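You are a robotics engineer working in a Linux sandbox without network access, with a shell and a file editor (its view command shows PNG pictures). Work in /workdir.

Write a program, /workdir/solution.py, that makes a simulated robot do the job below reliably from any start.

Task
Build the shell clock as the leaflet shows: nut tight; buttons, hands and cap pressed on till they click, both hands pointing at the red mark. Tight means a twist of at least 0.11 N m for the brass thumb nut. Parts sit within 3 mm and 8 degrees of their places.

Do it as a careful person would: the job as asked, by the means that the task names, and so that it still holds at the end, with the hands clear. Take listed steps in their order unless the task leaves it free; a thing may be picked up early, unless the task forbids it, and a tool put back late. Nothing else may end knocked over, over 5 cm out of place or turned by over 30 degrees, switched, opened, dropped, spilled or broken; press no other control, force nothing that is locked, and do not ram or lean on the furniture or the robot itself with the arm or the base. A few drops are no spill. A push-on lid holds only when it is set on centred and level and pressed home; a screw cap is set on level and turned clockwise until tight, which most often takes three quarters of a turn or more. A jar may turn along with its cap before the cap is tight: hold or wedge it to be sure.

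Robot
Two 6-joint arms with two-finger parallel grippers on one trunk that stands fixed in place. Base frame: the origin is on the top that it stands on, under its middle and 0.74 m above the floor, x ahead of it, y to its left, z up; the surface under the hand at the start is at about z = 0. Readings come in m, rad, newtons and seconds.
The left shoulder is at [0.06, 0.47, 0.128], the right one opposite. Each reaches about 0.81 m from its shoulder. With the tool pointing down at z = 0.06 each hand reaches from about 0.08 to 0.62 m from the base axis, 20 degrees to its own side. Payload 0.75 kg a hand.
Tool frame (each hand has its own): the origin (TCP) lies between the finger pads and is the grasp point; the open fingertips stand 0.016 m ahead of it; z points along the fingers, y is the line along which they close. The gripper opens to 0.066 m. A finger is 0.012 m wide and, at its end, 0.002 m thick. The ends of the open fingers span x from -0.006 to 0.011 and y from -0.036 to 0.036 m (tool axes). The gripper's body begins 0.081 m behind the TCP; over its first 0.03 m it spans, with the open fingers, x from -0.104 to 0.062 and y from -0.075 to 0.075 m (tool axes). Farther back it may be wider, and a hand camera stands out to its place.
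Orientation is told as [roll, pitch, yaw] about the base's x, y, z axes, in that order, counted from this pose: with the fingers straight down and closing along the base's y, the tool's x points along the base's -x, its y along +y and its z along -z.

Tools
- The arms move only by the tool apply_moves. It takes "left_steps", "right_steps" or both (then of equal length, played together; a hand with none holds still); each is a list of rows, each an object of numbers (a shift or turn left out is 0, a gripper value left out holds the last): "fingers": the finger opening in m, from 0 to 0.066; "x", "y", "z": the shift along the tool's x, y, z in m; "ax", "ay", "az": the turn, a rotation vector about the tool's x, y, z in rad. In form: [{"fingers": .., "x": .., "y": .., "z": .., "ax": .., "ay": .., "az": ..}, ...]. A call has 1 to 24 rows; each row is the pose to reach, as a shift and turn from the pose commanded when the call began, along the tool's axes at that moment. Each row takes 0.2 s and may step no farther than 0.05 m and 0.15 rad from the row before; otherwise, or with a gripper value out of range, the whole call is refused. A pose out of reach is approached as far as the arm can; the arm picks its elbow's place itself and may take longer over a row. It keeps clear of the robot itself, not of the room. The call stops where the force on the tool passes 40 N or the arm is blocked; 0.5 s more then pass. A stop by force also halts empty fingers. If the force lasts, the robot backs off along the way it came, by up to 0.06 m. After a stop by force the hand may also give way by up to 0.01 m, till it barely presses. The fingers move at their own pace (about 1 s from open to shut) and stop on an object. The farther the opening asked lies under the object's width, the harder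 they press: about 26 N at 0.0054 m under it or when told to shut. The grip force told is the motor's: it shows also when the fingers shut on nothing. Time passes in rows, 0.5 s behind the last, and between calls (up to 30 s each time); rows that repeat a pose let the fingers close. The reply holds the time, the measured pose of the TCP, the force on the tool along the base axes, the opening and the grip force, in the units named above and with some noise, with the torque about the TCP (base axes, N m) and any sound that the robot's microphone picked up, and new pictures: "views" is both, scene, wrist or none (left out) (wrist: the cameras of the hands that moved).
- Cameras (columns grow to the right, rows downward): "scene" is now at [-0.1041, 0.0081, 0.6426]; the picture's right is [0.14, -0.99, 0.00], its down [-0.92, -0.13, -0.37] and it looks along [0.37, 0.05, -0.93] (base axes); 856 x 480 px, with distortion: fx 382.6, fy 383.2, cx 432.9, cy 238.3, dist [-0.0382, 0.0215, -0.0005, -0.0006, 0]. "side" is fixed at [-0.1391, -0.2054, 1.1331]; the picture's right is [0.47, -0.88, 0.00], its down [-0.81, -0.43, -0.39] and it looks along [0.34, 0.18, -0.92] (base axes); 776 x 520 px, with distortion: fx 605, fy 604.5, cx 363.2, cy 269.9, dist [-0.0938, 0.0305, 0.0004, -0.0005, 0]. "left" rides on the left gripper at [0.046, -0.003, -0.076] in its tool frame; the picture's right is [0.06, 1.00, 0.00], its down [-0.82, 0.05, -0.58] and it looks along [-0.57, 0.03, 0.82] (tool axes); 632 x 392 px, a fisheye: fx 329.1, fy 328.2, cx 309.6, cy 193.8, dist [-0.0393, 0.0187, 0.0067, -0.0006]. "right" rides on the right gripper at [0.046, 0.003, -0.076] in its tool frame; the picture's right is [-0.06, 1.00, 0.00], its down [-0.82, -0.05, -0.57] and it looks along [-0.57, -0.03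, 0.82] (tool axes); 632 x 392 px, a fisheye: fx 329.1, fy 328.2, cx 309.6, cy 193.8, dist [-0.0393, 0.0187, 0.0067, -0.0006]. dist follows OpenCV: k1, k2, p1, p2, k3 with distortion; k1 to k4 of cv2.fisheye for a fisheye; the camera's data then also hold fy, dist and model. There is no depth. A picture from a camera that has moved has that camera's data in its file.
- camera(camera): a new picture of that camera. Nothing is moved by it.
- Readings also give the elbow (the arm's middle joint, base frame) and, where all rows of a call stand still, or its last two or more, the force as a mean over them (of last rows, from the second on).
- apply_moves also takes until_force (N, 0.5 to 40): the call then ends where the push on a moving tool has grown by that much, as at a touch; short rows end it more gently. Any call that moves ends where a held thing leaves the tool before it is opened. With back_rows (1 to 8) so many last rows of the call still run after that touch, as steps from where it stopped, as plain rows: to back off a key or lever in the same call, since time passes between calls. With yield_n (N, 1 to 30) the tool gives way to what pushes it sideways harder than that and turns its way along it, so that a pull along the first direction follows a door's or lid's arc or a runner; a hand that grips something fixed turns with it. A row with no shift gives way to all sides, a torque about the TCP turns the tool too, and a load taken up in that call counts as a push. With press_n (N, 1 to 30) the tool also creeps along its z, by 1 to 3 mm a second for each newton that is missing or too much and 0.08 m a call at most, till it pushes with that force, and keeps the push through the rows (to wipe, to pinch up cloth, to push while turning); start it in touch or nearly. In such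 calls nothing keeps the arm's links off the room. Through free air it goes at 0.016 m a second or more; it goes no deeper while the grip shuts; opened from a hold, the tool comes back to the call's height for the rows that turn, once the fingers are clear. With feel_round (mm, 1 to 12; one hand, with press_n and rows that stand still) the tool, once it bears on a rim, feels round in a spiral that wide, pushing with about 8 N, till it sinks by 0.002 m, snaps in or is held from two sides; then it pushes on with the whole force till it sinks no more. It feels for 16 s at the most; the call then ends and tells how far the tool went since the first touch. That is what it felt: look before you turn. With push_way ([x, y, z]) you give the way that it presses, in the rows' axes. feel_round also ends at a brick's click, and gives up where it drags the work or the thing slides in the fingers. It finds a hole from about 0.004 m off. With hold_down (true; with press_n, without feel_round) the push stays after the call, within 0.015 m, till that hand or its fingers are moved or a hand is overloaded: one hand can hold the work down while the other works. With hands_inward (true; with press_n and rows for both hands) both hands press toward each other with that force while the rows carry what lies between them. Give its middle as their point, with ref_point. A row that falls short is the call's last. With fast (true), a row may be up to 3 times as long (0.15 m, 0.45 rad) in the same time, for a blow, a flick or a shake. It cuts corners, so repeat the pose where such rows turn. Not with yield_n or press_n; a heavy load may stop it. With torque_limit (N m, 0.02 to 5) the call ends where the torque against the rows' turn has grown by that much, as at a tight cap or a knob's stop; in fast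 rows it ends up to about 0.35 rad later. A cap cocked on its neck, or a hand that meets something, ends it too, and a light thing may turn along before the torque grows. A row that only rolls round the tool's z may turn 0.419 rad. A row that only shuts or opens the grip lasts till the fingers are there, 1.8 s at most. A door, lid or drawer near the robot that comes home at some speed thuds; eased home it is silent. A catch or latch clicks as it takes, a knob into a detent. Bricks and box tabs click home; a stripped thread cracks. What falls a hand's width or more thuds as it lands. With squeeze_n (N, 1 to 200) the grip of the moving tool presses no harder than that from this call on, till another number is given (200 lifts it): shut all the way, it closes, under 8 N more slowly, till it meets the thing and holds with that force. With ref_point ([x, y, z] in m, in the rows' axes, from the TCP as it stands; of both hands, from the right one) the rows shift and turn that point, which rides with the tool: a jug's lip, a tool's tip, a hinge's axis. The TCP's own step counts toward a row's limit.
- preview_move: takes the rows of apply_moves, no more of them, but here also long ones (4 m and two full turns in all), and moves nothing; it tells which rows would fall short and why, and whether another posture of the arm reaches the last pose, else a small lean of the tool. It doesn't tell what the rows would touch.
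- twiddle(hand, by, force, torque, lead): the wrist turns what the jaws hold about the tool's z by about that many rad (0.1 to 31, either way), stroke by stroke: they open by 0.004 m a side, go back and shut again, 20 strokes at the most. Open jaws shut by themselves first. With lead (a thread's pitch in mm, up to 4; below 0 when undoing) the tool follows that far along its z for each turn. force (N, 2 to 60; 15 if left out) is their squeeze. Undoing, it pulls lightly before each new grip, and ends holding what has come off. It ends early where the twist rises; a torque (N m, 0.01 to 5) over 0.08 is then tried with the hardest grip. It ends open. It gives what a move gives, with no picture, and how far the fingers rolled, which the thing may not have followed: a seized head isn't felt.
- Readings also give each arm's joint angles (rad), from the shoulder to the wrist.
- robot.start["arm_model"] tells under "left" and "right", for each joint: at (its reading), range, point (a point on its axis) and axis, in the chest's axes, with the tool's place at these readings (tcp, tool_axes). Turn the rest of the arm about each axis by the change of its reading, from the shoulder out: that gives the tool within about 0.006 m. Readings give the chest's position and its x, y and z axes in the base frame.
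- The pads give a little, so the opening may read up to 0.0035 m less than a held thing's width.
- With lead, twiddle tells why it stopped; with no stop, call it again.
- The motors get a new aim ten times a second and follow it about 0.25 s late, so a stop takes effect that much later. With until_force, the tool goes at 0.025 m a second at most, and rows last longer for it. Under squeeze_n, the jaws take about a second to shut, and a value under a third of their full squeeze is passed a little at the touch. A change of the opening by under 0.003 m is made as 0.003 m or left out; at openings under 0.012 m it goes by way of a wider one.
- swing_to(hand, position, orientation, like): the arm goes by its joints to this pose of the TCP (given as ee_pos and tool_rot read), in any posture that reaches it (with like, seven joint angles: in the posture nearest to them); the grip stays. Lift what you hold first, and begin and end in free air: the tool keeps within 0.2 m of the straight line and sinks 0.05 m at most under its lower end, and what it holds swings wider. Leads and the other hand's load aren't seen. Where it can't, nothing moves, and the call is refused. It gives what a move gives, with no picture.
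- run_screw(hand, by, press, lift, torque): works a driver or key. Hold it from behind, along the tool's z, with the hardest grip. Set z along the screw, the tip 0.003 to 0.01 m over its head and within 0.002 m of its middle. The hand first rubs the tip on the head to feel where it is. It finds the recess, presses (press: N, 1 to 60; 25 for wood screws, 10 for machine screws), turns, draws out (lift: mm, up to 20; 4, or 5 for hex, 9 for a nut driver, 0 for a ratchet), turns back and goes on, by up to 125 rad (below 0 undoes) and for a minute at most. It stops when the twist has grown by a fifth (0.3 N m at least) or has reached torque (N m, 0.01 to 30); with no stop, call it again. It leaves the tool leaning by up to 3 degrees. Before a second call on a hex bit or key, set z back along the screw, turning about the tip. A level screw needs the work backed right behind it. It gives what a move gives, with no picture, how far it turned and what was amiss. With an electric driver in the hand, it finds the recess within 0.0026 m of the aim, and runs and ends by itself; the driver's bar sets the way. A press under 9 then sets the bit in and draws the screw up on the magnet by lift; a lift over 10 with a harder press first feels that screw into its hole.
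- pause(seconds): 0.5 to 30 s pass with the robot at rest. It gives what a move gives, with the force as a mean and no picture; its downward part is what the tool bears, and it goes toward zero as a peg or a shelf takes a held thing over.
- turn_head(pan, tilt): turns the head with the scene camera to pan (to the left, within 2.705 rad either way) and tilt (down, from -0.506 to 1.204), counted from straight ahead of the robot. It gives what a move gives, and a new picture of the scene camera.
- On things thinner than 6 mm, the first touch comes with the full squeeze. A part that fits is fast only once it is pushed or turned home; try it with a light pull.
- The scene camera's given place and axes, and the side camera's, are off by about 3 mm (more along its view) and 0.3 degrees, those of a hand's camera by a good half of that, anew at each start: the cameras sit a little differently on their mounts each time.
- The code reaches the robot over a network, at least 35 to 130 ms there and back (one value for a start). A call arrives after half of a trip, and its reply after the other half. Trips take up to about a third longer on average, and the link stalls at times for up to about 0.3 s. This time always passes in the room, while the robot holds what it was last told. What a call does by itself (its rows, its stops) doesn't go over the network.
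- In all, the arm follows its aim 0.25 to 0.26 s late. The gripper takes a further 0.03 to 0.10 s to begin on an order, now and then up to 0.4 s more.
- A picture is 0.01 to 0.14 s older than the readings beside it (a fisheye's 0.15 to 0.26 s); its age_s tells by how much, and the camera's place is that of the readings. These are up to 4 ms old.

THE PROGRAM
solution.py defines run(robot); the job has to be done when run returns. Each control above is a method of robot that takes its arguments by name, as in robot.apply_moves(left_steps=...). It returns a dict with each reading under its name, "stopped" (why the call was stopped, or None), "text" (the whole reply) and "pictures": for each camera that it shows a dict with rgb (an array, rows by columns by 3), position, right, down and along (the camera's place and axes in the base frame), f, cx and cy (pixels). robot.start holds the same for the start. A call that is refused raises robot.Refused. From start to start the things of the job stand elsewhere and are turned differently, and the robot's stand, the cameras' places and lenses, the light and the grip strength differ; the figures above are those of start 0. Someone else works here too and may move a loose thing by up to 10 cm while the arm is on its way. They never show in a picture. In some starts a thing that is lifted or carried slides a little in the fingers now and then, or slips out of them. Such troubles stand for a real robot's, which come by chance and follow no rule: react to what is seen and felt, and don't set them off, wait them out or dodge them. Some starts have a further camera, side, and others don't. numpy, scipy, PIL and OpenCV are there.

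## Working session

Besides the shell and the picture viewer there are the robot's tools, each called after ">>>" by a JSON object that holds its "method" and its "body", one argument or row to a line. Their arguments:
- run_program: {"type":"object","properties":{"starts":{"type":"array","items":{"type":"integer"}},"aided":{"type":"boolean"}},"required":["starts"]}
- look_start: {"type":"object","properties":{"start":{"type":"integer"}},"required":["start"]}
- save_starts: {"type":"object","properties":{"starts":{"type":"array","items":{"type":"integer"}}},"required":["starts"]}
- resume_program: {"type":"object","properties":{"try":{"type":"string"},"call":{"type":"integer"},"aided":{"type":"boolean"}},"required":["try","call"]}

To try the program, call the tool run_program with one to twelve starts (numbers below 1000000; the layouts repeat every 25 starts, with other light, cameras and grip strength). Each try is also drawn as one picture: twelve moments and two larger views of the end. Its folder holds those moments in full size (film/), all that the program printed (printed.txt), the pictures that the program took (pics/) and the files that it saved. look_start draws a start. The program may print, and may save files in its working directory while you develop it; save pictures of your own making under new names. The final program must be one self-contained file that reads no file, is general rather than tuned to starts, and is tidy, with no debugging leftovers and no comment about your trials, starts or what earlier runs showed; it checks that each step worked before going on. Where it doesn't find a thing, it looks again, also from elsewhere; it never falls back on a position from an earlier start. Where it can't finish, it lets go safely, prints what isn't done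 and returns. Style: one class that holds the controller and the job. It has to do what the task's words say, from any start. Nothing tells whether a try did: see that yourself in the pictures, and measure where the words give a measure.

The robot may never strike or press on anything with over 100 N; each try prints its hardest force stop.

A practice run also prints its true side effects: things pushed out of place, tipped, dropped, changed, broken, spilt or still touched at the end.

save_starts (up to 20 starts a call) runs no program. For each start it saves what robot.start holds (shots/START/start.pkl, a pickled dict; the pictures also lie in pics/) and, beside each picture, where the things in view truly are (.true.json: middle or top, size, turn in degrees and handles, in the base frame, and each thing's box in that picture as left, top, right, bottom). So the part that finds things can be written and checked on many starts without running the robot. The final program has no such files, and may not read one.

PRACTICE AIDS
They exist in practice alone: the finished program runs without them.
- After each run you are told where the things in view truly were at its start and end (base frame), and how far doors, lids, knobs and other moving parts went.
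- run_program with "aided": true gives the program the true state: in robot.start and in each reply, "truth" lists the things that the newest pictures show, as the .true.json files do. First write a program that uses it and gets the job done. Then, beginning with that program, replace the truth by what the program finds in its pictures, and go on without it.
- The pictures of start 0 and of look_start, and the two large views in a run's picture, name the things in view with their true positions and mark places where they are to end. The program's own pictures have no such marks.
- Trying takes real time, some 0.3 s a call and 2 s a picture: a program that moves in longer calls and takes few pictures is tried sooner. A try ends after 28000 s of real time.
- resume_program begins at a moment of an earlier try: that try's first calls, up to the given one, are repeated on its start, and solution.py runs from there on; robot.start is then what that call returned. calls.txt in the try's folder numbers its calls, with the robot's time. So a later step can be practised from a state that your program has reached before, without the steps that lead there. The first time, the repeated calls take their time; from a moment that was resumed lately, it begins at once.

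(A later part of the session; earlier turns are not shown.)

```bash
cd /workdir; cat src/a_head.py src/b_geom.py src/c_vision.py
```

```text
"""Build the shell clock of the leaflet with a two-armed robot.

The head camera finds the mat, the clock face and the loose parts. The hand cameras fit
outline models to them, to the held part and to the fingers, and a Kalman filter learns
the arms' joint offsets from every sight of the face. Each part is picked with the tool
leaning only as far as the reach demands, and is passed over the table to the other arm
where one arm cannot do both ends.
"""
from collections import namedtuple
from functools import partial
from itertools import product
from types import SimpleNamespace

import cv2
import numpy as np
from numpy.linalg import inv, norm
from scipy import ndimage
from scipy.optimize import linear_sum_assignment

# ---------------------------------------------------------------- the kit (metres)

MAT_TOP = 0.012
FACE_TOP = 0.042
FACE_RADIUS = 0.1148
FACE_THICKNESS = 0.010
PEG_CIRCLE = 0.089
PEG_RADIUS = 0.0029
PEG_HEIGHT = 0.0065
SPINDLE_HEIGHT = 0.045
LEAFLET_WIDTH = 0.42
LEAFLET_GAP = 0.012
LEAFLET_LEAN = 0.48

# wall: height of the side that is gripped; tips: how far above the foot the fingers end;
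# ledge: height above the face of the tightest step that the hole has to pass;
# seat: height above the face when mounted; colour: as a multiple of the mat's.
Kind = namedtuple('Kind', 'radius wall bevel height hole blade stand tips ledge seat colour')
KINDS = {kind: Kind(*np.array(sizes) / 1000, colour) for kind, sizes, colour in (
    ('starfish', (16, 10, 1, 13, 0, 0, 0, 2.5, 6.5, 0), (1.90, 1.15, 0.55)),
    ('scallop', (16, 10, 1, 16, 0, 0, 0, 2.5, 6.5, 0), (1.90, 1.25, 1.28)),
    ('cockle', (16, 10, 1, 18, 0, 0, 0, 2.5, 6.5, 0), (1.95, 1.82, 1.70)),
    ('sea glass', (16, 10, 1, 17, 0, 0, 0, 2.5, 6.5, 0), (0.55, 1.05, 0.95)),
    ('washer', (13.7, 4, 0, 4, 4.8, 0, 8, -1, 18.5, 0), (1.55, 1.15, 0.78)),
    ('sand dollar', (27, 4, 0, 7, 4.5, 0, 8, -1, 18.5, 4), (1.90, 1.82, 1.70)),
    ('nut', (12.2, 8, 0, 8, 4, 0, 0, 2, 28, 11), (1.75, 1.50, 0.80)),
    ('hour hand', (8, 7, 0, 7, 3.2, 45, 0, 1.5, 28, 21), (0.55, 0.65, 1.03)),
    ('minute hand', (8, 7, 0, 7, 2.2, 67, 0, 1.5, 37, 29), (1.55, 0.80, 0.70)),
    ('cap', (7, 8, 0, 13, 0, 0, 0, 2, 45, 37), (1.90, 1.82, 1.75)),
)}
# The blades' half widths along their length.
BLADES = {'hour hand': ((0.011, 0.0037), (0.0305, 0.0063), (0.045, 0.0008)),
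          'minute hand': ((0.011, 0.003), (0.0455, 0.0045), (0.067, 0.0007))}
BUTTONS = ('starfish', 'scallop', 'cockle', 'sea glass')

# The leaflet's steps: a part and the hour of its peg, or None for the spindle.
STEPS = (
    [('starfish', 12)]
    + [('scallop', hour) for hour in (3, 6, 9)]
    + [('cockle', hour) for hour in (1, 5, 7, 11)]
    + [('sea glass', hour) for hour in (2, 4, 8, 10)]
    + [(kind, None) for kind in ('washer', 'sand dollar', 'nut', 'hour hand', 'minute hand', 'cap')]
)

# ---------------------------------------------------------------- the robot

JOINTS = [0, 1, 3, 4, 5, 6]
STIFFNESS = np.array([100, 270, 300, 52, 82, 15.0])         # N m per rad
SHAKE = np.array([5.5, 15, -11, 13, 3, 7]) / 1000           # rad that free a joint's friction
SAG = np.array([0, 0.04, 0.04, 0, 0, 0])                    # rad per metre of lever
ELBOW_OFFSET = 0.196                                        # the elbow's reading with the arm straight
FULL_OPENING = 0.066
PAD = np.array([0.0033, 0, 0.016])                          # middle of the fingertips' edge
# A finger's silhouette as its camera sees it, y counted outward from the pad.
FINGER = np.array([[20.3, 18.4, -35.6], [8.3, 2.5, 16], [8.7, -0.2, 16], [-1.3, -0.2, 16],
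                   [-3.5, -0.2, 3.6], [-6.4, -0.2, -13.7], [-13.2, -0.2, -54]]) / 1000

PARK = (0.30, 0.47, 0.22)
CRUISE = 0.135                                              # height of the TCP between places
MAST = (-0.01, 0, 0.05, 0.6)                                # upright cylinders: x, y, radius, top
EASY_TILTS = np.radians([0, 5, 10, 15, 20])
HARD_TILTS = np.radians([-10, -20, 25, 30, -30, 35])
ALL_TURNS = range(0, 360, 15)                               # degrees about a round part's axis
NARROW_TURNS = [turn + half for turn in range(-30, 31, 10) for half in (0, 180)]
FINGER_ROOM = 0.006                                         # between an open finger and the part
RUN_UP = 0.022                                              # length of a repeatable descent
TOUCH = 6.5                                                 # newtons read when the tool bears lightly
LOOK = 0.035                                                # height of the first look over a goal
STROKE = 2.75                                               # the wrist's turn to either side, on the nut
NUT_TWIST = 0.18                                            # N m beyond the wrist's friction; 0.11 is asked


# ---------------------------------------------------------------- geometry

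def frame(position=(0, 0, 0), turn=(0, 0, 0)):
    """The 4 x 4 pose with this position and rotation vector."""
    pose = np.eye(4)
    pose[:3, :3] = cv2.Rodrigues(np.array(turn, float))[0]
    pose[:3, 3] = position
    return pose


def frame_of_axes(position, axes):
    """The pose whose x, y and z axes are nearest to the three given ones."""
    left, _, right = np.linalg.svd(np.array(axes, float).T)
    pose = frame(position)
    pose[:3, :3] = left @ right
    return pose


def twist(pose):
    """Position and rotation vector of a pose, as six numbers."""
    turn = pose[:3, :3]
    axis = np.array([turn[2, 1] - turn[1, 2], turn[0, 2] - turn[2, 0], turn[1, 0] - turn[0, 1]])
    angle = np.arctan2(norm(axis), np.trace(turn) - 1)
    return np.r_[pose[:3, 3], axis * angle / max(norm(axis), 1e-12)]


def apply(pose, points):
    return np.asarray(points, float) @ pose[:3, :3].T + pose[:3, 3]


def level(x, y, z, heading=0.0):
    return frame((x, y, z), (0, 0, heading))


def raised(pose, height):
    return frame((0, 0, height)) @ pose


def heading_of(vector):
    return np.arctan2(vector[1], vector[0])


def slant_of(pose):
    """The angle between a pose's z axis and the vertical."""
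    return np.arccos(np.clip(pose[2, 2], -1, 1))


def wrap(angle):
    return (angle + np.pi) % (2 * np.pi) - np.pi


def spread_of(*deviations):
    return np.diag(np.square(np.hstack(deviations)))


DOWN = np.diag([-1.0, 1, -1, 1])


def tool_frame(position, rotation):
    """The pose that a reading's position and [roll, pitch, yaw] tell."""
    roll, pitch, yaw = rotation
    return frame(position, (0, 0, yaw)) @ frame(turn=(0, pitch, 0)) @ frame(turn=(roll, 0, 0)) @ DOWN


def grasp(kind, tilt, tips):
    """The tool's pose in a part's frame, leaning along its x, the lower corner of the tips so high."""
    middle = max(KINDS[kind].wall / 2, tips + 0.002)
    overlap = (middle - tips - 0.005 * abs(np.sin(tilt))) / np.cos(tilt)
    return frame((0, 0, middle), (0, -tilt, 0)) @ DOWN @ frame(np.array([0, 0, overlap]) - PAD)


def forward(chain, angles):
    """The tool's pose and Jacobian at these joint angles."""
    pose, axes, points = np.eye(4), [], []
    for axis, point, angle in zip(chain.axes, chain.points, angles - chain.angles):
        axes.append(pose[:3, :3] @ axis)
        points.append(apply(pose, point))
        joint = frame(turn=axis * angle)
        joint[:3, 3] = point - joint[:3, :3] @ point
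        pose = pose @ joint
    pose = pose @ chain.tool
    return pose, np.vstack([np.cross(axes, pose[:3, 3] - np.array(points)).T, np.array(axes).T])


def inverse(chain, pose, angles=None):
    """Joint angles for a pose, near the given ones or else with the elbow up; None if there are none."""
    if angles is None:
        wrist = apply(pose, (0, 0, -chain.hand_length)) - chain.shoulder
        if norm(wrist) > chain.length - 0.001:
            return None
        bearing = heading_of(wrist)
        bend = 2 * np.arccos(norm(wrist) / chain.length)
        shoulder = np.pi / 2 - np.arctan2(wrist[2], norm(wrist[:2])) - bend / 2 + ELBOW_OFFSET
        roll = wrap(heading_of([pose[1, 1], -pose[0, 1]]) - bearing)
        sense = np.sign(chain.axes[0, 2])
        angles = [sense * bearing, shoulder, bend + ELBOW_OFFSET, 0, np.pi - shoulder - bend, -sense * roll]
    angles = np.array(angles, float)
    for _ in range(25):
        reached, jacobian = forward(chain, angles)
        miss = np.r_[pose[:3, 3] - reached[:3, 3], twist(pose @ inv(reached))[3:]]
        if norm(miss) < 1e-6:
            return angles
        step = np.linalg.solve(jacobian.T @ jacobian + 1e-6 * np.eye(6), jacobian.T @ miss)
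        angles += step / max(1, 2 * np.abs(step).max())
    return None


# ---------------------------------------------------------------- outlines
# An outline is an array of points on a thing's visible edges, each with the edge's direction.

def circle_edge(x, y, z, radius, count):
    angle = np.arange(count) * 2 * np.pi / count
    cos, sin = np.cos(angle), np.sin(angle)
    return np.c_[x + radius * cos, y + radius * sin, z + 0 * cos, -sin, cos, 0 * cos]


def straight_edges(corners, spacing):
    edges = []
    for start, end in zip(corners[:-1], corners[1:]):
        count = max(1, int(norm(end - start) / spacing))
        edges += [np.r_[start + (end - start) * (i + 0.5) / count, end - start] for i in range(count)]
    return np.array(edges)


def cylinder_edge(eye, x, y, foot, top, radius, count):
    """The silhouette of an upright cylinder: near side of the foot, far side of the top, flanks."""
    edge = circle_edge(x, y, top, radius, count)
    toward = eye[:2] - (x, y)
    edge[(edge[:, :2] - (x, y)) @ toward > radius ** 2, 2] = foot
    if norm(toward) * (top - foot) > 0.003 * abs(eye[2] - foot) and norm(toward) > 1.5 * radius:
        for side in (-1, 1):
            angle = heading_of(toward) + side * np.arccos(radius / norm(toward))
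            flank = np.array([[x + radius * np.cos(angle), y + radius * np.sin(angle), z] for z in (foot, top)])
            edge = np.vstack([edge, straight_edges(flank, 0.002)])
    return edge


def part_outline(kind, eye):
    """A part's silhouette, the near rim of its top, its hole and its blade."""
    part = KINDS[kind]
    rim = circle_edge(0, 0, part.wall - part.bevel, part.radius, 40)
    edges = [cylinder_edge(eye, 0, 0, part.bevel, part.wall - part.bevel, part.radius, 56),
             rim[(rim[:, :2] @ eye[:2] / part.radius - part.radius) * part.wall > 0.0008 * eye[2]]]
    if part.hole:
        edges.append(circle_edge(0, 0, part.height, part.hole, 16))
    for side in (-1, 1) if part.blade else ():
        corners = np.array([(along, side * half_width, 0.001) for along, half_width in BLADES[kind]])
        edges.append(straight_edges(corners, 0.002))
    return np.vstack(edges)


def peg_place(hour):
    """A peg's x and y in the face's frame, whose x points at the red mark."""
    return PEG_CIRCLE * np.cos(hour * np.pi / 6), -PEG_CIRCLE * np.sin(hour * np.pi / 6)


def face_outline(placed, eye):
    """The rim, the pegs and the spindle, with the parts that are on them."""
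    edges = [cylinder_edge(eye, 0, 0, -FACE_THICKNESS, 0, FACE_RADIUS, 180)]
    taken = {hour: kind for kind, hour in placed}
    for hour in range(1, 13):
        if hour in taken:
            button = KINDS[taken[hour]]
            edges.append(cylinder_edge(eye, *peg_place(hour), button.bevel, button.wall - button.bevel, button.radius, 24))
        else:
            edges.append(cylinder_edge(eye, *peg_place(hour), 0, PEG_HEIGHT, PEG_RADIUS, 12))
    return np.vstack(edges)


def finger_corners(opening, side):
    return (FINGER + (0, opening / 2, 0)) * (1, side, 1)


def finger_outline(opening):
    return np.vstack([straight_edges(finger_corners(opening, side), 0.0015) for side in (-1, 1)])


# ---------------------------------------------------------------- pictures

def project(lens, points):
    """The pixels of points that are given in the camera's frame."""
    x, y, z = np.moveaxis(points, -1, 0)
    k = lens['dist']
    if lens['model'] == 'fisheye':
        radius = np.hypot(x, y) + 1e-12
        angle = np.minimum(np.arctan2(radius, z), 1.5)
        scale = angle * np.polyval([k[3], k[2], k[1], k[0], 1], angle ** 2) / radius
        x, y = x * scale, y * scale
    else:
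        x, y = x / np.maximum(z, 1e-3), y / np.maximum(z, 1e-3)
        square = np.minimum(x * x + y * y, 4)
        scale = np.polyval([k[4], k[1], k[0], 1], square)
        x, y = (x * scale + 2 * k[2] * x * y + k[3] * (square + 2 * x * x),
                y * scale + k[2] * (square + 2 * y * y) + 2 * k[3] * x * y)
    return np.stack([x * lens['f'] + lens['cx'], y * lens['fy'] + lens['cy']], -1)


def camera_frame(picture):
    return frame_of_axes(picture['position'], [picture[axis] for axis in ('right', 'down', 'along')])


def sample(image, pixels):
    """The image's values at an array of pixels; zero outside it."""
    flat = np.float32(pixels).reshape(-1, pixels.shape[-2], 2)
    values = cv2.remap(image, flat, None, cv2.INTER_LINEAR)
    return values.reshape(pixels.shape[:-1] + image.shape[2:])


def lab_of(rgb):
    return cv2.cvtColor(np.float32(np.clip(rgb, 0, 255)) / 255, cv2.COLOR_RGB2Lab) * np.float32([1, 1.3, 1.3])


def gradients(rgb):
    lab = cv2.GaussianBlur(lab_of(rgb), (0, 0), 0.8)
    return [cv2.Sobel(lab, cv2.CV_32F, dx, 1 - dx, ksize=3, scale=1 / 8) for dx in (1, 0)]


def edge_maps(slopes, count, full):
    """For so many directions, how clearly (0 to 1) an edge runs across each at every pixel."""
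    across, down = slopes
    xx, xy, yy = (across * across).sum(2), (across * down).sum(2), (down * down).sum(2)
    total = xx + yy + 1e-6
    strength = np.minimum(np.sqrt(total) / full, 1)
    angles = np.arange(count) * np.pi / count
    return np.float32([strength * ((xx * c * c + 2 * xy * c * s + yy * s * s) / total) ** 2
                       for c, s in zip(np.cos(angles), np.sin(angles))])


def make_view(picture, pose, clear):
    """A picture made ready for fitting: its camera's pose, and the pixels that nothing hides."""
    slopes = gradients(picture['rgb'])
    coarse = np.array([cv2.GaussianBlur(cv2.dilate(edges, np.ones((3, 3))), (0, 0), 1.5)
                       for edges in edge_maps(slopes, 8, 4)])
    return SimpleNamespace(lens=picture, rgb=picture['rgb'], pose=pose, clear=clear, slopes=slopes, coarse=coarse)


def sight_lines(view, outline, pose):
    """The outline's visible pixels, their normals, and how they move as the pose takes a small step."""
    edge = outline(inv(pose)[:3, 3])
    pixels = project(view.lens, apply(pose, edge[:, :3]))
    seen = sample(view.clear, pixels) > 0.99 if len(edge) else []
    edge, pixels = edge[seen], pixels[seen]
    steps = [edge[:, 3:]] + list(np.eye(3)) + [np.cross(axis, edge[:, :3]) for axis in np.eye(3)]
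    moves = [(project(view.lens, apply(pose, edge[:, :3] + 1e-6 * step)) - pixels) / 1e-6 for step in steps]
    normals = moves[0][:, ::-1] * (1, -1) / (norm(moves[0], axis=1, keepdims=True) + 1e-9)
    return pixels, normals, np.stack(moves[1:], -1)


def nearest_edges(view, pixels, normals, reach):
    """For each pixel, how far along its normal the likeliest edge lies, and how far to trust it."""
    offsets = np.arange(-reach, reach + 0.01, 0.5)
    line = pixels[:, None] + normals[:, None] * offsets[:, None]
    slope = sum(sample(view.slopes[i], line) * normals[:, i, None, None] for i in (0, 1))
    strength = norm(slope, axis=2) * (sample(view.clear, line) > 0.99)
    before, at, after = strength[:, :-2], strength[:, 1:-1], strength[:, 2:]
    peaks = (at >= before) & (at > after) & (before > 0) & (after > 0)
    merit = peaks * (np.minimum(at, 8) + 0.1 * at) * np.exp(-0.85 * (offsets[1:-1] / reach) ** 2)
    rows, best = np.arange(len(pixels)), merit.argmax(1)
    before, at, after = before[rows, best], at[rows, best], after[rows, best]
    shift = 0.25 * (before - after) / np.minimum(before - 2 * at + after, -1e-6)
    return offsets[best + 1] + np.clip(shift, -0.5, 0.5), np.clip((at - 1) / 2, 0, 1) * peaks[rows, best]


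def refine(view, outline, expected, spread, step, reaches):
    """Pull an outline onto the picture's edges, starting one step from its expected pose."""
    prior = inv(spread)
    for reach in reaches:
        pixels, normals, moves = sight_lines(view, outline, expected @ frame(step[:3], step[3:]))
        if len(pixels) < 12:
            return SimpleNamespace(score=0, merit=-np.inf)
        offsets, trust = nearest_edges(view, pixels, normals, reach)
        slopes = np.einsum('ni,nij->nj', normals, moves)
        misses = offsets
        for _ in range(4):
            weights = 2 * trust / (1 + (4 * misses / reach) ** 2)
            information = slopes.T @ (slopes * weights[:, None]) + prior
            change = np.linalg.solve(information, slopes.T @ (weights * offsets) - prior @ step)
            misses = offsets - slopes @ change
        step = step + change
    matches = np.sum(trust * np.exp(-misses ** 2 / 2))
    return SimpleNamespace(pose=expected @ frame(step[:3], step[3:]), step=step, spread=inv(information),
                           score=matches / max(len(pixels), 24), count=len(pixels),
                           merit=matches - 0.4 * len(pixels) - 0.3 * step @ prior @ step)


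def fit(view, outline, expected, spread):
    """The pose, in the camera's frame, at which an outline lies best on the picture's edges.

    The spread is the covariance of a step, in the thing's own frame, from the expected pose.
    The result's score is the share of the visible outline that found an edge.
    """
    pixels, normals, moves = sight_lines(view, outline, expected)
    if len(pixels) < 12:
        return SimpleNamespace(score=0, merit=-np.inf)
    steps = 1.3 * np.random.default_rng(0).normal(size=(3000, 6)) @ np.linalg.cholesky(spread).T
    every = 1 + len(pixels) // 120
    shifts = np.einsum('nij,kj->kni', moves[::every], steps)
    places = np.clip(np.int32(np.rint(pixels[::every] + shifts)), 0, np.array(view.clear.shape[::-1]) - 1)
    columns, rows = places[..., 0], places[..., 1]
    directions = np.int32(np.rint(heading_of(normals[::every].T) * 8 / np.pi)) % 8
    merits = (view.coarse[directions, rows, columns] * view.clear[rows, columns]).mean(1)
    starts = [np.zeros(6)]
    for _ in range(5):
        best = merits.argmax()
        starts.append(steps[best])
        merits[norm(shifts - shifts[best], axis=2).mean(1) < 4] = -1
    fits = [refine(view, outline, expected, spread, start, (8, 6, 4, 3, 3)) for start in starts]
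    return max(fits, key=lambda found: found.merit)


def finger_mask(lens, mount, opening):
    """One where a hand camera looks past its fingers, zero elsewhere."""
    height, width = lens['rgb'].shape[:2]
    columns, rows = np.meshgrid(np.arange(width) - lens['cx'], np.arange(height) - lens['cy'])
    clear = np.float32(np.hypot(columns, rows) < 1.04 * lens['f'])
    for side, border in ((-1, 0), (1, width)):
        corners = finger_corners(opening, side)
        edge = project(lens, apply(inv(mount), straight_edges(corners, 0.001)[:, :3]))
        shape = np.vstack([[[border, edge[0, 1] - 6]], edge, [[edge[-1, 0], height], [border, height]]])
        cv2.fillPoly(clear, [np.int32(np.rint(shape))], 0)
    return cv2.erode(clear, np.ones((7, 7)), borderValue=0)



def without(view, points):
    """The view with the hull of some points, given in the camera's frame, hidden."""
    hidden = np.zeros(view.clear.shape, np.uint8)
    cv2.fillConvexPoly(hidden, cv2.convexHull(np.int32(np.rint(project(view.lens, points)))), 1)
    return SimpleNamespace(**{**vars(view), 'clear': view.clear * (1 - cv2.dilate(hidden, np.ones((9, 9))))})


def fit_loose(view, kind, place, floors, leaning, shift):
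    """Fit a part that lies about so far from a pose, level on one of some floors or perhaps leaning.

    Returns its pose in the base frame, or None. How high a part lies is known better from
    its floor than from its size in the picture. Each floor's height comes with a function
    that tells how far a place lies off that floor.
    """
    part, outline, eye = KINDS[kind], partial(part_outline, kind), view.pose[:3, 3]
    middle, fits = frame((0, 0, part.wall / 2)), []

    def height_at(lean):
        return part.radius * np.sin(lean) + part.wall / 2 * abs(np.cos(lean))

    def attempt(floor, lean, way, tilt):
        pose = level(*place[:2, 3], floor + height_at(lean), heading_of(place[:3, 0]))
        pose = pose @ frame(turn=(lean * np.cos(way), lean * np.sin(way), 0)) @ inv(middle)
        spread = spread_of(shift, shift, 0.0012 + 0.01 * lean, tilt, tilt, 20 * shift)
        found = fit(view, outline, inv(view.pose) @ pose, spread)
        found.floor = floor
        if found.score:
            found.merit -= 6 if lean else 3000 * max(0, floors[floor]((view.pose @ found.pose)[:3, 3]) - 0.005)
        fits.append(found)

    for floor in floors:
        attempt(floor, 0, 0, 0.02)
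    if leaning and max(found.score for found in fits) < 0.85:
        for lean, way in product((0.3, 0.65), np.arange(8) * np.pi / 4):
            attempt(min(floors), lean, way, 0.1)
    best = max(fits, key=lambda found: found.merit)
    if best.score < (0.6 if best.floor else 0.4):
        return None
    pose = view.pose @ best.pose @ middle
    height = best.floor + height_at(slant_of(pose))
    height = np.clip(pose[2, 3], height - 0.001, height + 0.0015 + 0.015 * slant_of(pose))
    pose[:3, 3] = eye + (pose[:3, 3] - eye) * (eye[2] - height) / (eye[2] - pose[2, 3])
    return pose @ inv(middle)
```

```bash
cd /workdir; cat src/d_top.py src/e_ctrl.py
```

```text
# ---------------------------------------------------------------- the table from above

MAP_STEP = 0.002
MAP_HEIGHT = MAT_TOP + 0.009


def top_view(view, height, face=None):
    """The picture redrawn as a map of the level plane at this height, raised where the face is."""
    x, y = np.meshgrid(np.arange(-0.08, 0.62, MAP_STEP), np.arange(-0.66, 0.66, MAP_STEP), indexing='ij')
    z = np.full(x.shape, height)
    if face is not None:
        z[np.hypot(x - face[0], y - face[1]) < FACE_RADIUS] += FACE_TOP - MAT_TOP
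    pixels = project(view.lens, apply(inv(view.pose), np.dstack([x, y, z])))
    rgb, seen = sample(view.rgb, pixels), sample(view.clear, pixels) > 0.99
    return SimpleNamespace(x=x, y=y, z=z, rgb=np.float32(rgb), seen=seen,
                           edges=edge_maps(gradients(rgb), 12, 4) * seen)


def ring_scores(plan, radius):
    """For each place on the map, the share of a circle around it that lies on an edge."""
    total = 0
    for k in range(24):
        shift = -radius / MAP_STEP * np.array([np.cos(k * np.pi / 12), np.sin(k * np.pi / 12)])
        total = total + cv2.warpAffine(plan.edges[k % 12], np.c_[np.eye(2), shift], plan.x.shape[::-1])
    return total / 24


def distances(plan, place):
    return np.hypot(plan.x - place[0], plan.y - place[1])


def find_face(view):
    """The face's x, y and the heading of its red mark, which lies opposite the painted sea."""
    plan = top_view(view, FACE_TOP)
    scores = ring_scores(plan, FACE_RADIUS)
    best = scores.argmax()
    if scores.flat[best] < 0.7:
        return None
    x, y = plan.x.flat[best], plan.y.flat[best]
    away = distances(plan, (x, y))
    blue = (plan.rgb[..., 2] - plan.rgb[..., 0]) / (plan.rgb[..., 2] + 1)
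    inside = (away < PEG_CIRCLE - 0.02) & (away > 0.03) & plan.seen
    sea = np.clip(blue - np.percentile(blue[inside], 40) - 0.06, 0, 0.15) * inside
    if sea.sum() < 5:
        return None
    return np.array([x, y, np.arctan2(np.sum(sea * (y - plan.y)), np.sum(sea * (x - plan.x)))])


def find_mat(view, face):
    """The mat's lowest and highest x and y: the grey-blue patch that the face stands on."""
    plan = top_view(view, MAT_TOP)
    away = distances(plan, face)
    rgb = cv2.GaussianBlur(plan.rgb, (0, 0), 0.7) + 1
    around = (away > FACE_RADIUS + 0.01) & (away < FACE_RADIUS + 0.05) & (rgb[..., 2] > 0.85 * rgb[..., 0])
    if not around.any():
        return None
    ratio = np.log(rgb / np.median(rgb[around], 0))
    alike = (np.ptp(ratio, axis=2) < 0.13) & (ratio.mean(2) < 0.3) & (ratio.mean(2) > -0.6)
    patches = ndimage.label(ndimage.binary_opening(alike, np.ones((5, 5))))[0]
    shares = np.bincount(patches[around], minlength=2)[1:] / around.sum()
    mat = np.isin(patches, 1 + np.flatnonzero(shares > 0.1)) | (away < FACE_RADIUS)
    rows = plan.x[mat.sum(1) > 0.45 * mat.sum(1).max(), 0]
    columns = plan.y[0, mat.sum(0) > 0.25 * mat.sum(0).max()]
    border = 0.006
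    return np.array([[rows[0] - border, columns[0] - border], [rows[-1] + border, columns[-1] + border]])


def colours_at(view, points):
    """The colours of points in the base frame, and which of them are seen."""
    pixels = project(view.lens, apply(inv(view.pose), points))
    return np.float32(sample(view.rgb, pixels)), sample(view.clear, pixels) > 0.99


def find_leaflet(view, mat):
    """The y of the middle of the leaflet: the palest stretch behind the mat."""
    ys = np.arange(-0.7, 0.7, 0.005)
    rows = np.array([[(mat[1, 0] + LEAFLET_GAP + LEAFLET_LEAN * z, y, z) for y in ys] for z in np.linspace(0.01, 0.08, 8)])
    colours, _ = colours_at(view, rows)
    paleness = ndimage.uniform_filter1d(colours.min(2).mean(0), int(LEAFLET_WIDTH / 0.005))
    return ys[np.argmax(paleness * (np.abs(ys - mat[:, 1].mean()) < 0.2))]


def colour_misses(colours, kind, grey):
    """How far each colour is from a kind's, under whatever likely light suits it best."""
    gains = np.geomspace(0.5 if kind == 'nut' else 0.7, 1.5, 12)
    lit = lab_of(gains[None, :, None] * grey * KINDS[kind].colour)
    return norm(lab_of(colours.reshape(-1, 1, 3)) - lit, axis=2).min(1).reshape(colours.shape[:-1])


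def look_of(view, kind, pose, grey):
    """How far the part at this pose is from its kind's colour, and the way that its blade points."""
    part = KINDS[kind]
    if part.blade:
        rays = np.array([circle_edge(0, 0, 0.002, radius, 120)[:, :3]
                         for radius in part.blade * np.linspace(0.35, 0.75, 8)])
        colours, seen = colours_at(view, apply(pose, rays))
        misses = np.where(seen, np.minimum(colour_misses(colours, kind, grey), 50), 35).mean(0)
        misses = ndimage.gaussian_filter1d(misses, 1.5, mode='wrap')
        return 0.7 * misses.min(), misses.argmin() * 2 * np.pi / 120
    radii = np.linspace(part.hole + 0.002 if part.hole else 0, (0.75 if part.hole else 0.5) * part.radius, 4)
    colours, seen = colours_at(view, apply(pose, np.vstack([circle_edge(0, 0, 0.8 * part.height, radius, 12)[:, :3]
                                                           for radius in radii])))
    if not seen.any():
        return np.inf, 0.0
    return float(colour_misses(colours[seen].mean(0), kind, grey)), 0.0


def find_parts(view, plan, free, wanted, grey, mistakes):
    """Match the wanted parts to the round things on the map's free places, by their size, hole and colour.

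    Mistakes are kinds and places that a closer look ruled out. Round things that match no
    part are listed too, with no kind.
    """
    rings = {radius: ring_scores(plan, radius) for radius in {part.radius for part in KINDS.values()}}
    light = plan.rgb.mean(2)
    holes = np.clip(5 * (1 - ndimage.minimum_filter(light, 3) / (cv2.blur(light, (9, 9)) + 1)), 0, 1)
    things, others = [], []
    for smallest, largest in ((0.02, 0.03), (0.01, 0.02), (0, 0.01)):
        kinds = [kind for kind in wanted if smallest < KINDS[kind].radius < largest]
        scores = np.max([ring for radius, ring in rings.items() if smallest < radius < largest], 0)
        peaks = np.argwhere((scores == ndimage.maximum_filter(scores, 9)) & (scores > 0.52) & free)
        spots = [SimpleNamespace(place=np.array([plan.x[i, j], plan.y[i, j]]), cell=(i, j)) for i, j in peaks]
        costs = np.full((len(kinds), len(spots) + len(kinds)), 4.0)
        headings = np.zeros(costs.shape)
        for row, kind in enumerate(kinds):
            part = KINDS[kind]
            for column, spot in enumerate(spots):
                pose = level(*spot.place, plan.z[spot.cell] - 0.6 * part.height)
                miss, headings[row, column] = look_of(view, kind, pose, grey)
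                costs[row, column] = (miss / 10 + 4 * (1 - rings[part.radius][spot.cell])
                                      + (not part.blade) * abs(holes[spot.cell] - (part.hole > 0))
                                      + sum(other == kind and norm(place - spot.place) < 0.012
                                            for other, place in mistakes))
        for row, column in zip(*linear_sum_assignment(costs)):
            if column < len(spots):
                radius = KINDS[kinds[row]].radius
                things.append(SimpleNamespace(kind=kinds[row], place=spots[column].place, radius=radius,
                                              heading=headings[row, column], doubt=costs[row, column]))
                free &= distances(plan, spots[column].place) > radius + 0.004
        others += [(spot, 0.8 * largest) for spot in spots if scores[spot.cell] > 0.75]
    return things + [SimpleNamespace(kind=None, place=spot.place, radius=radius, heading=0.0, doubt=np.inf)
                     for spot, radius in others if free[spot.cell]]


# ---------------------------------------------------------------- room for the gripper

def gripper_points(opening):
    """Points on the outside of the fingers, the gripper's body and its camera, in the tool's frame."""
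    sections = ((16, -1.3, 8.7, 2.5), (11, -2, 10, 4), (6, -3, 11, 5.6), (0, -4, 12, 7.5), (-8, -6, 14, 10),
                (-20, -8, 17, 14), (-36, -11, 21, 19), (-37, -15, 25, 45))
    fingers = [(x, side * (500 * opening + y), z) for z, back, front, thickness in sections
               for x in (back, front) for y in (0, thickness) for side in (-1, 1)]
    body = [(x, y, -81) for x in (-104, -60, -20, 20, 62) for y in (-75, -37, 0, 37, 75)]
    return np.array(fingers + body + [(62, 0, -68)]) / 1000


def cylinders_of(kind, pose):
    """Upright cylinders (x, y, radius, top) that cover a part."""
    part = KINDS[kind or 'cockle']
    top = apply(pose, (0, 0, part.height))[2] + part.radius * np.sin(slant_of(pose))
    blade = [(*apply(pose, (along, 0, 0.004)), 0.005) for along in np.arange(0.01, part.blade, 0.008)]
    return [(*apply(pose, (0, 0, part.wall / 2))[:2], part.radius, top)] + [(x, y, r, z) for x, y, z, r in blade]


def wide_for(kind):
    return min(2 * (KINDS[kind].radius + FINGER_ROOM), FULL_OPENING)


def likeliest_hole(misses):
    """Where to try next, from the place that was seen, after touches at these offsets found no hole."""
    steps = np.arange(-14, 15) * 0.00025
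    places = np.dstack(np.meshgrid(steps, steps))
    chance = (1 + (norm(places, axis=2) / 0.001) ** 2) ** -2
    for miss in misses:
        chance *= 1 - 0.85 * np.exp(-(norm(places - miss, axis=2) / 0.0006) ** 2)
    return places.reshape(-1, 2)[ndimage.gaussian_filter(chance, 2, mode='constant').argmax()]


def cheapest(options):
    return min((option for option in options if option is not None), key=lambda option: option.cost, default=None)


def beyond(box, points):
    """How far points lie outside a box of lowest and highest x and y; negative inside it."""
    return np.maximum(box[0] - points[..., :2], points[..., :2] - box[1]).max(-1)


class ClockBuilder:
    """Drives the robot through the leaflet's steps."""

    def __init__(self, robot):
        self.robot = robot
        self.readings = dict(robot.start)
        self.arms = [self.describe_arm('left', 0), self.describe_arm('right', 6)]
        # The filter's state: six joint offsets for each arm, then the face's x, y and heading.
        self.state = np.zeros(15)
        self.spread = spread_of([0.02] * 12, [1.0] * 3)
        self.head_shift = np.zeros(3)
        self.mat = None
        self.leaflet = None
        self.home = None
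        self.face_sighted = False
        self.things = []
        self.mistakes = []
        self.failures = []
        self.placed = []
        self.sounds = ''

    def describe_arm(self, name, first_offset):
        model, chest = self.readings['arm_model'][name], np.array(self.readings['chest position'])
        points, axes = np.array(model['point'])[JOINTS] + chest, np.array(model['axis'])[JOINTS]
        tool = frame_of_axes(model['tcp'] + chest, model['tool_axes'])
        return SimpleNamespace(
            name=name, points=points, axes=axes / norm(axes, axis=1, keepdims=True), tool=tool,
            angles=np.array(model['at'])[JOINTS], limits=np.array(model['range'])[JOINTS].T,
            shoulder=points[1], hand_length=norm(tool[:3, 3] - points[4]),
            length=norm(points[2] - points[1]) + norm(points[4] - points[2]),
            offsets=slice(first_offset, first_offset + 6), aim=None, lag=np.zeros(6), seen_from=None,
            mount=inv(self.read_pose(name)) @ camera_frame(self.readings['pictures'][name]),
            frictions=[], calibrated=False, studied=False, held=None, parked=False, anchored=False)

    # ------------------------------------------------------------ readings

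    def call(self, control, **arguments):
        reply = getattr(self.robot, control)(**arguments)
        self.readings.update(reply)
        self.sounds += ''.join(line for line in reply['text'].splitlines() if line.startswith('heard'))
        return reply

    def read_pose(self, name):
        return tool_frame(self.readings[name + '_ee_pos'], self.readings[name + '_tool_rot'])

    def read_angles(self, arm):
        rough = np.array(self.readings[arm.name + '_joint angles'])[JOINTS]
        exact = inverse(arm, self.read_pose(arm.name), rough)
        return rough if exact is None else exact

    def true_angles(self, arm):
        return self.read_angles(arm) + self.state[arm.offsets]

    def tool(self, arm):
        """Where the tool truly is, as far as the filter knows."""
        return forward(arm, self.true_angles(arm))[0]

    def opening(self, arm):
        return self.readings[arm.name + '_opening']

    def face(self):
        return level(*self.state[12:14], FACE_TOP, self.state[14])

    # ------------------------------------------------------------ motion

    def aim_for(self, arm, angles, force=0.0):
        """The joint command that brings the arm to these true angles, pushing down with a force."""
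        lift = forward(arm, angles)[1][2]
        return angles - self.state[arm.offsets] + arm.lag + lift * (SAG - force / STIFFNESS)

    def move(self, arm, aims, fingers=None, **options):
        """Run through joint commands, a row or more for each; False if the robot stopped on the way."""
        arm.parked = False
        path = [(arm.aim, forward(arm, arm.aim)[0])]
        for aim in aims:
            start, count = path[-1], 1
            while True:
                leg = [(step, forward(arm, step)[0]) for step in np.linspace(start[0], aim, count + 1)]
                steps = np.array([twist(inv(a[1]) @ b[1]) for a, b in zip(leg, leg[1:])])
                excess = max(norm(steps[:, :3], axis=1).max() / 0.045, norm(steps[:, 3:], axis=1).max() / 0.14)
                if excess <= 1:
                    break
                count = max(count + 1, int(count * excess))
            path += leg[1:]
        for first in range(0, len(path) - 1, 20):
            rows = [dict(zip(('x', 'y', 'z', 'ax', 'ay', 'az'), map(float, twist(inv(path[first][1]) @ pose))))
                    for _, pose in path[first + 1:first + 21]]
            if fingers is not None:
                rows[0]['fingers'] = float(np.clip(fingers, 0, FULL_OPENING))
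            reply = self.call('apply_moves', **{arm.name + '_steps': rows}, **options)
            if 'out of reach' in reply['text']:
                self.anchor(arm)
                return False
            if reply['stopped'] or 'press_n' in options:
                arm.aim, arm.anchored = self.read_angles(arm), False
                return not reply['stopped']
            arm.aim = path[first + len(rows)][0]
        return True

    def anchor(self, arm):
        """Command the pose that the arm has, so that the command is known again."""
        for _ in range(3):
            position, orientation, angles = (list(self.readings[arm.name + reading])
                                             for reading in ('_ee_pos', '_tool_rot', '_joint angles'))
            arm.aim = self.read_angles(arm)
            try:
                self.call('swing_to', hand=arm.name, position=position, orientation=orientation, like=angles)
            except self.robot.Refused:
                self.call('apply_moves', **{arm.name + '_steps': [{'z': -0.02}, {'z': -0.04}]})
            else:
                arm.anchored = True
                return

    def solve(self, arm, pose, slack=0.003):
        """The true joint angles for a pose, or None if it is out of reach."""
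        angles = inverse(arm, pose)
        if angles is None:
            return None
        read = angles - self.state[arm.offsets]
        stretch = arm.length * np.cos(max(read[2] - 0.03 - ELBOW_OFFSET, 0) / 2)
        within = np.all(read > arm.limits[0] + 0.06) and np.all(read < arm.limits[1] - 0.06)
        return angles if within and stretch < arm.length - slack else None

    def overhead(self, arm, angles):
        """A posture at cruising height over this one, drawn in as far as reach and the leaflet demand."""
        pose = forward(arm, angles)[0]
        pose = raised(pose, max(0, CRUISE - pose[2, 3]))
        inward = np.r_[arm.shoulder[:2] - pose[:2, 3], 0]
        for distance in np.arange(0, 0.2, 0.01):
            drawn = frame(inward / norm(inward) * distance) @ pose
            if self.stretch(arm, drawn) < arm.length - 0.006 and self.leaflet_gap(drawn, self.opening(arm)) > 0.01:
                found = inverse(arm, drawn, angles)
                if found is not None:
                    return found
        return angles

    def travel(self, arm, pose, fingers=None):
        """Go up, across at cruising height and down to a pose."""
        start, goal = self.true_angles(arm), self.solve(arm, pose)
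        if goal is None:
            return False
        way = [goal]
        if norm(twist(inv(self.tool(arm)) @ pose) * (1, 1, 1, 0.1, 0.1, 0.1)) > 0.03:
            first, last = self.overhead(arm, start), self.overhead(arm, goal)
            count = 2 + int(np.abs(last - first)[:3].max() / 0.35)
            way = [self.overhead(arm, angles) for angles in np.linspace(first, last, count)] + way
        return self.move(arm, [self.aim_for(arm, angles) for angles in way + [goal]], fingers)

    def park(self, arm):
        if not arm.parked:
            self.travel(arm, frame(np.array(PARK) * (1, np.sign(arm.shoulder[1]), 1)) @ DOWN)
            if not arm.anchored:
                self.anchor(arm)
            arm.parked = True

    def line(self, arm, pose, heights, force=0.0):
        """Joint commands for a pose raised by each of the heights."""
        angles, aims = self.true_angles(arm), []
        for height in heights:
            found = inverse(arm, raised(pose, height), angles)
            angles = angles if found is None else found
            aims.append(self.aim_for(arm, angles, force))
        return aims

    def rise(self, arm, height):
        return self.move(arm, self.line(arm, self.tool(arm), height * np.array([0.15, 0.5, 1, 1, 1])))

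    def descend(self, arm, pose, run_up=RUN_UP):
        """Come straight down to a pose.

        A fading shake at the top frees the joints from their friction, so that each descent
        ends like the last one and its miss can be learnt.
        """
        if inverse(arm, pose, self.true_angles(arm)) is None:
            return False
        descent = self.line(arm, pose, run_up * np.array([1, 0.75, 0.5, 0.3, 0.15, 0.05, 0, 0]))
        shake = [descent[0] + SHAKE * size * (-1) ** i for i, size in enumerate(np.linspace(2, 0.7, 6))]
        return self.move(arm, descent[:1] + shake + descent)

    def learn_lag(self, arm, pose, share):
        """Take a share of the tool's miss of a pose into the next commands."""
        angles = self.true_angles(arm)
        goal = inverse(arm, pose, angles)
        if goal is not None:
            arm.lag = np.clip(arm.lag + share * (goal - angles), -0.03, 0.03)

    def miss_of(self, arm, pose):
        return apply(self.tool(arm), PAD) - apply(pose, PAD)

    def align(self, arm, pose, tolerance, tries=5):
        """Come down to a pose in free air, again and again till the fingertips' miss is small.

        False if the pose is out of reach or something is in the way.
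        """
        for attempt in range(tries):
            if not self.descend(arm, pose) or self.push_of(arm) > TOUCH + 3:
                return False
            miss = self.miss_of(arm, pose)
            if norm(miss[:2]) < tolerance * (1 + attempt / 5) and abs(miss[2]) < 0.001 + 2 * tolerance:
                break
            self.learn_lag(arm, pose, 1 / (1.2 + attempt / 2))
        return True

    def push_of(self, arm):
        return self.readings[arm.name + '_contact_force'][2]

    def sink(self, arm, pose, floor, force=TOUCH):
        """Lower the tool in small steps till it is only so high over a pose; False if it bears on something first."""
        height = (forward(arm, arm.aim)[0] - forward(arm, self.line(arm, pose, [0])[0])[0])[2, 3]
        while self.miss_of(arm, pose)[2] > floor:
            if self.push_of(arm) > force or height < floor - 0.012:
                return False
            stride = np.clip((self.miss_of(arm, pose)[2] - floor) / 2, 0.0015, 0.003)
            height -= stride
            if not self.move(arm, self.line(arm, pose, [height + stride / 2, height])):
                return False
        return True

    def grip(self, arm, opening, **options):
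        return self.move(arm, [arm.aim], opening, **options)

    # ------------------------------------------------------------ seeing

    def view_of(self, arm):
        """A new picture of a hand's camera."""
        picture = self.call('camera', camera=arm.name)['pictures'][arm.name]
        if not arm.calibrated:
            self.calibrate_mount(arm, picture)
        return make_view(picture, self.tool(arm) @ arm.mount, finger_mask(picture, arm.mount, self.opening(arm)))

    def calibrate_mount(self, arm, picture):
        """Find from the fingers' outline where the camera sits on the hand."""
        view = make_view(picture, None, np.ones(picture['rgb'].shape[:2], np.float32))
        outline = finger_outline(self.opening(arm))
        found = fit(view, lambda eye: outline, inv(arm.mount), spread_of([0.002] * 3, [0.0005] * 3))
        if found.score > 0.75:
            arm.mount, arm.calibrated = inv(found.pose), True

    def grey_in(self, view):
        """The mat's colour in a view, or None if too little of it shows."""
        x, y = np.meshgrid(*[np.arange(low + 0.02, high - 0.02, 0.01) for low, high in self.mat.T])
        bare = np.hypot(x - self.state[12], y - self.state[13]) > FACE_RADIUS + 0.03
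        colours, seen = colours_at(view, np.c_[x[bare], y[bare], np.full(bare.sum(), MAT_TOP)])
        return np.median(colours[seen], 0) if seen.sum() > 30 else None

    def reset_face(self, face):
        self.state[12:] = face
        self.spread[12:, :] = self.spread[:, 12:] = 0
        self.spread[12:, 12:] = spread_of(0.005, 0.005, 0.05)

    def disturb_face(self, shift):
        self.spread[12:, 12:] += spread_of(shift, shift, 8 * shift)

    def survey(self):
        """Look at the whole table from the head, with both arms out of the way."""
        for arm in self.arms:
            self.park(arm)
        picture = self.call('camera', camera='scene')['pictures']['scene']
        view = make_view(picture, frame(self.head_shift) @ camera_frame(picture),
                         np.ones(picture['rgb'].shape[:2], np.float32))
        face = find_face(view)
        if face is None:
            return False
        if self.mat is None:
            self.mat = find_mat(view, face)
            if self.mat is None:
                return False
            self.leaflet, self.home = find_leaflet(view, self.mat), face[:2]
        error = self.state[12:14] - face[:2]
        if norm(error) > 0.018 or abs(wrap(face[2] - self.state[14])) > 0.2:
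            self.reset_face(face)
        elif self.face_sighted:
            for position in (self.head_shift[:2], view.pose[:2, 3], self.mat, self.home):
                position += 0.7 * error
        self.face_sighted = False
        self.things = self.parts_in(view, self.grey_in(view))
        return True

    def parts_in(self, view, grey):
        """The loose parts in a head picture: before the leaflet, off the robot, on the face or beside it."""
        eye, foot, face = view.pose[:3, 3], self.mat[1, 0] + LEAFLET_GAP, self.state[12:14]
        plan = top_view(view, MAP_HEIGHT, face)
        crossing = eye[1] + (plan.y - eye[1]) * (foot - eye[0]) / np.maximum(plan.x - eye[0], 0.01)
        free = plan.seen & (plan.x > -0.03) & (distances(plan, (0, 0)) > 0.05)
        free &= (plan.x < self.mat[1, 0] - 0.003) | (np.abs(crossing - self.leaflet) > LEAFLET_WIDTH / 2)
        for arm in self.arms:
            free &= distances(plan, arm.shoulder) > 0.1
        image = eye[:2] + (face - eye[:2]) * (eye[2] - MAP_HEIGHT) / (eye[2] - FACE_TOP)
        free &= (distances(plan, face) < FACE_RADIUS - 0.008) | (
            (distances(plan, face) > FACE_RADIUS + 0.002) & (distances(plan, image) > FACE_RADIUS))
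        for step in self.placed:
            free &= distances(plan, self.seat(step)[:2, 3]) > (0.018 if step[1] else 0.025)

        wanted = [step[0] for step in STEPS if step not in self.placed]
        things = find_parts(view, plan, free, wanted, grey, self.mistakes)
        for thing in things:
            part, floor = KINDS[thing.kind or 'cockle'], self.support(thing.place)
            if beyond(self.mat, thing.place) < part.radius + 0.006:
                floor = max(floor, MAT_TOP)
            drawn, foot = MAP_HEIGHT + max(0, floor - MAT_TOP), floor + part.stand
            place = eye[:2] + (thing.place - eye[:2]) * (eye[2] - foot - 0.6 * part.height) / (eye[2] - drawn)
            thing.pose, thing.lean, thing.on_face = level(*place, foot, thing.heading), 0.0, floor == FACE_TOP
        return things

    def expect(self, arm, target):
        """A target's pose in a hand camera's frame, and how a step in it follows from the filter's state."""
        read = self.read_angles(arm)

        def seen(state):
            return inv(forward(arm, read + state[arm.offsets])[0] @ arm.mount) @ target(state)

        if arm.seen_from is not None:
            drift = 0.0003 + 0.004 * min(norm((read - arm.seen_from) * (1, 1, 1, 1, 1, 0.3)), 1)
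            self.spread[arm.offsets, arm.offsets] += drift ** 2 * np.eye(6)
        arm.seen_from = read
        expected = seen(self.state)
        slopes = np.array([twist(inv(expected) @ seen(self.state + 1e-5 * unit)) / 1e-5 for unit in np.eye(15)]).T
        return expected, slopes

    def sight_face(self, arm, view):
        """Fit the face in a hand's picture and update the filter with it."""
        expected, slopes = self.expect(arm, lambda state: level(*state[12:14], FACE_TOP, state[14]))
        noise = spread_of([0.0002] * 3, [0.001] * 3)
        for shift in (0.0005, 0.008):
            self.disturb_face(shift)
            spread = slopes @ self.spread @ slopes.T + noise
            found = fit(view, partial(face_outline, self.placed), expected, spread)
            if found.score > 0.6:
                gain = self.spread @ slopes.T @ inv(spread)
                self.state += gain @ found.step
                self.spread -= gain @ (spread - found.spread) @ gain.T
                self.spread = (self.spread + self.spread.T) / 2
                view.pose, self.face_sighted = self.tool(arm) @ arm.mount, True
                return True
        return False
```

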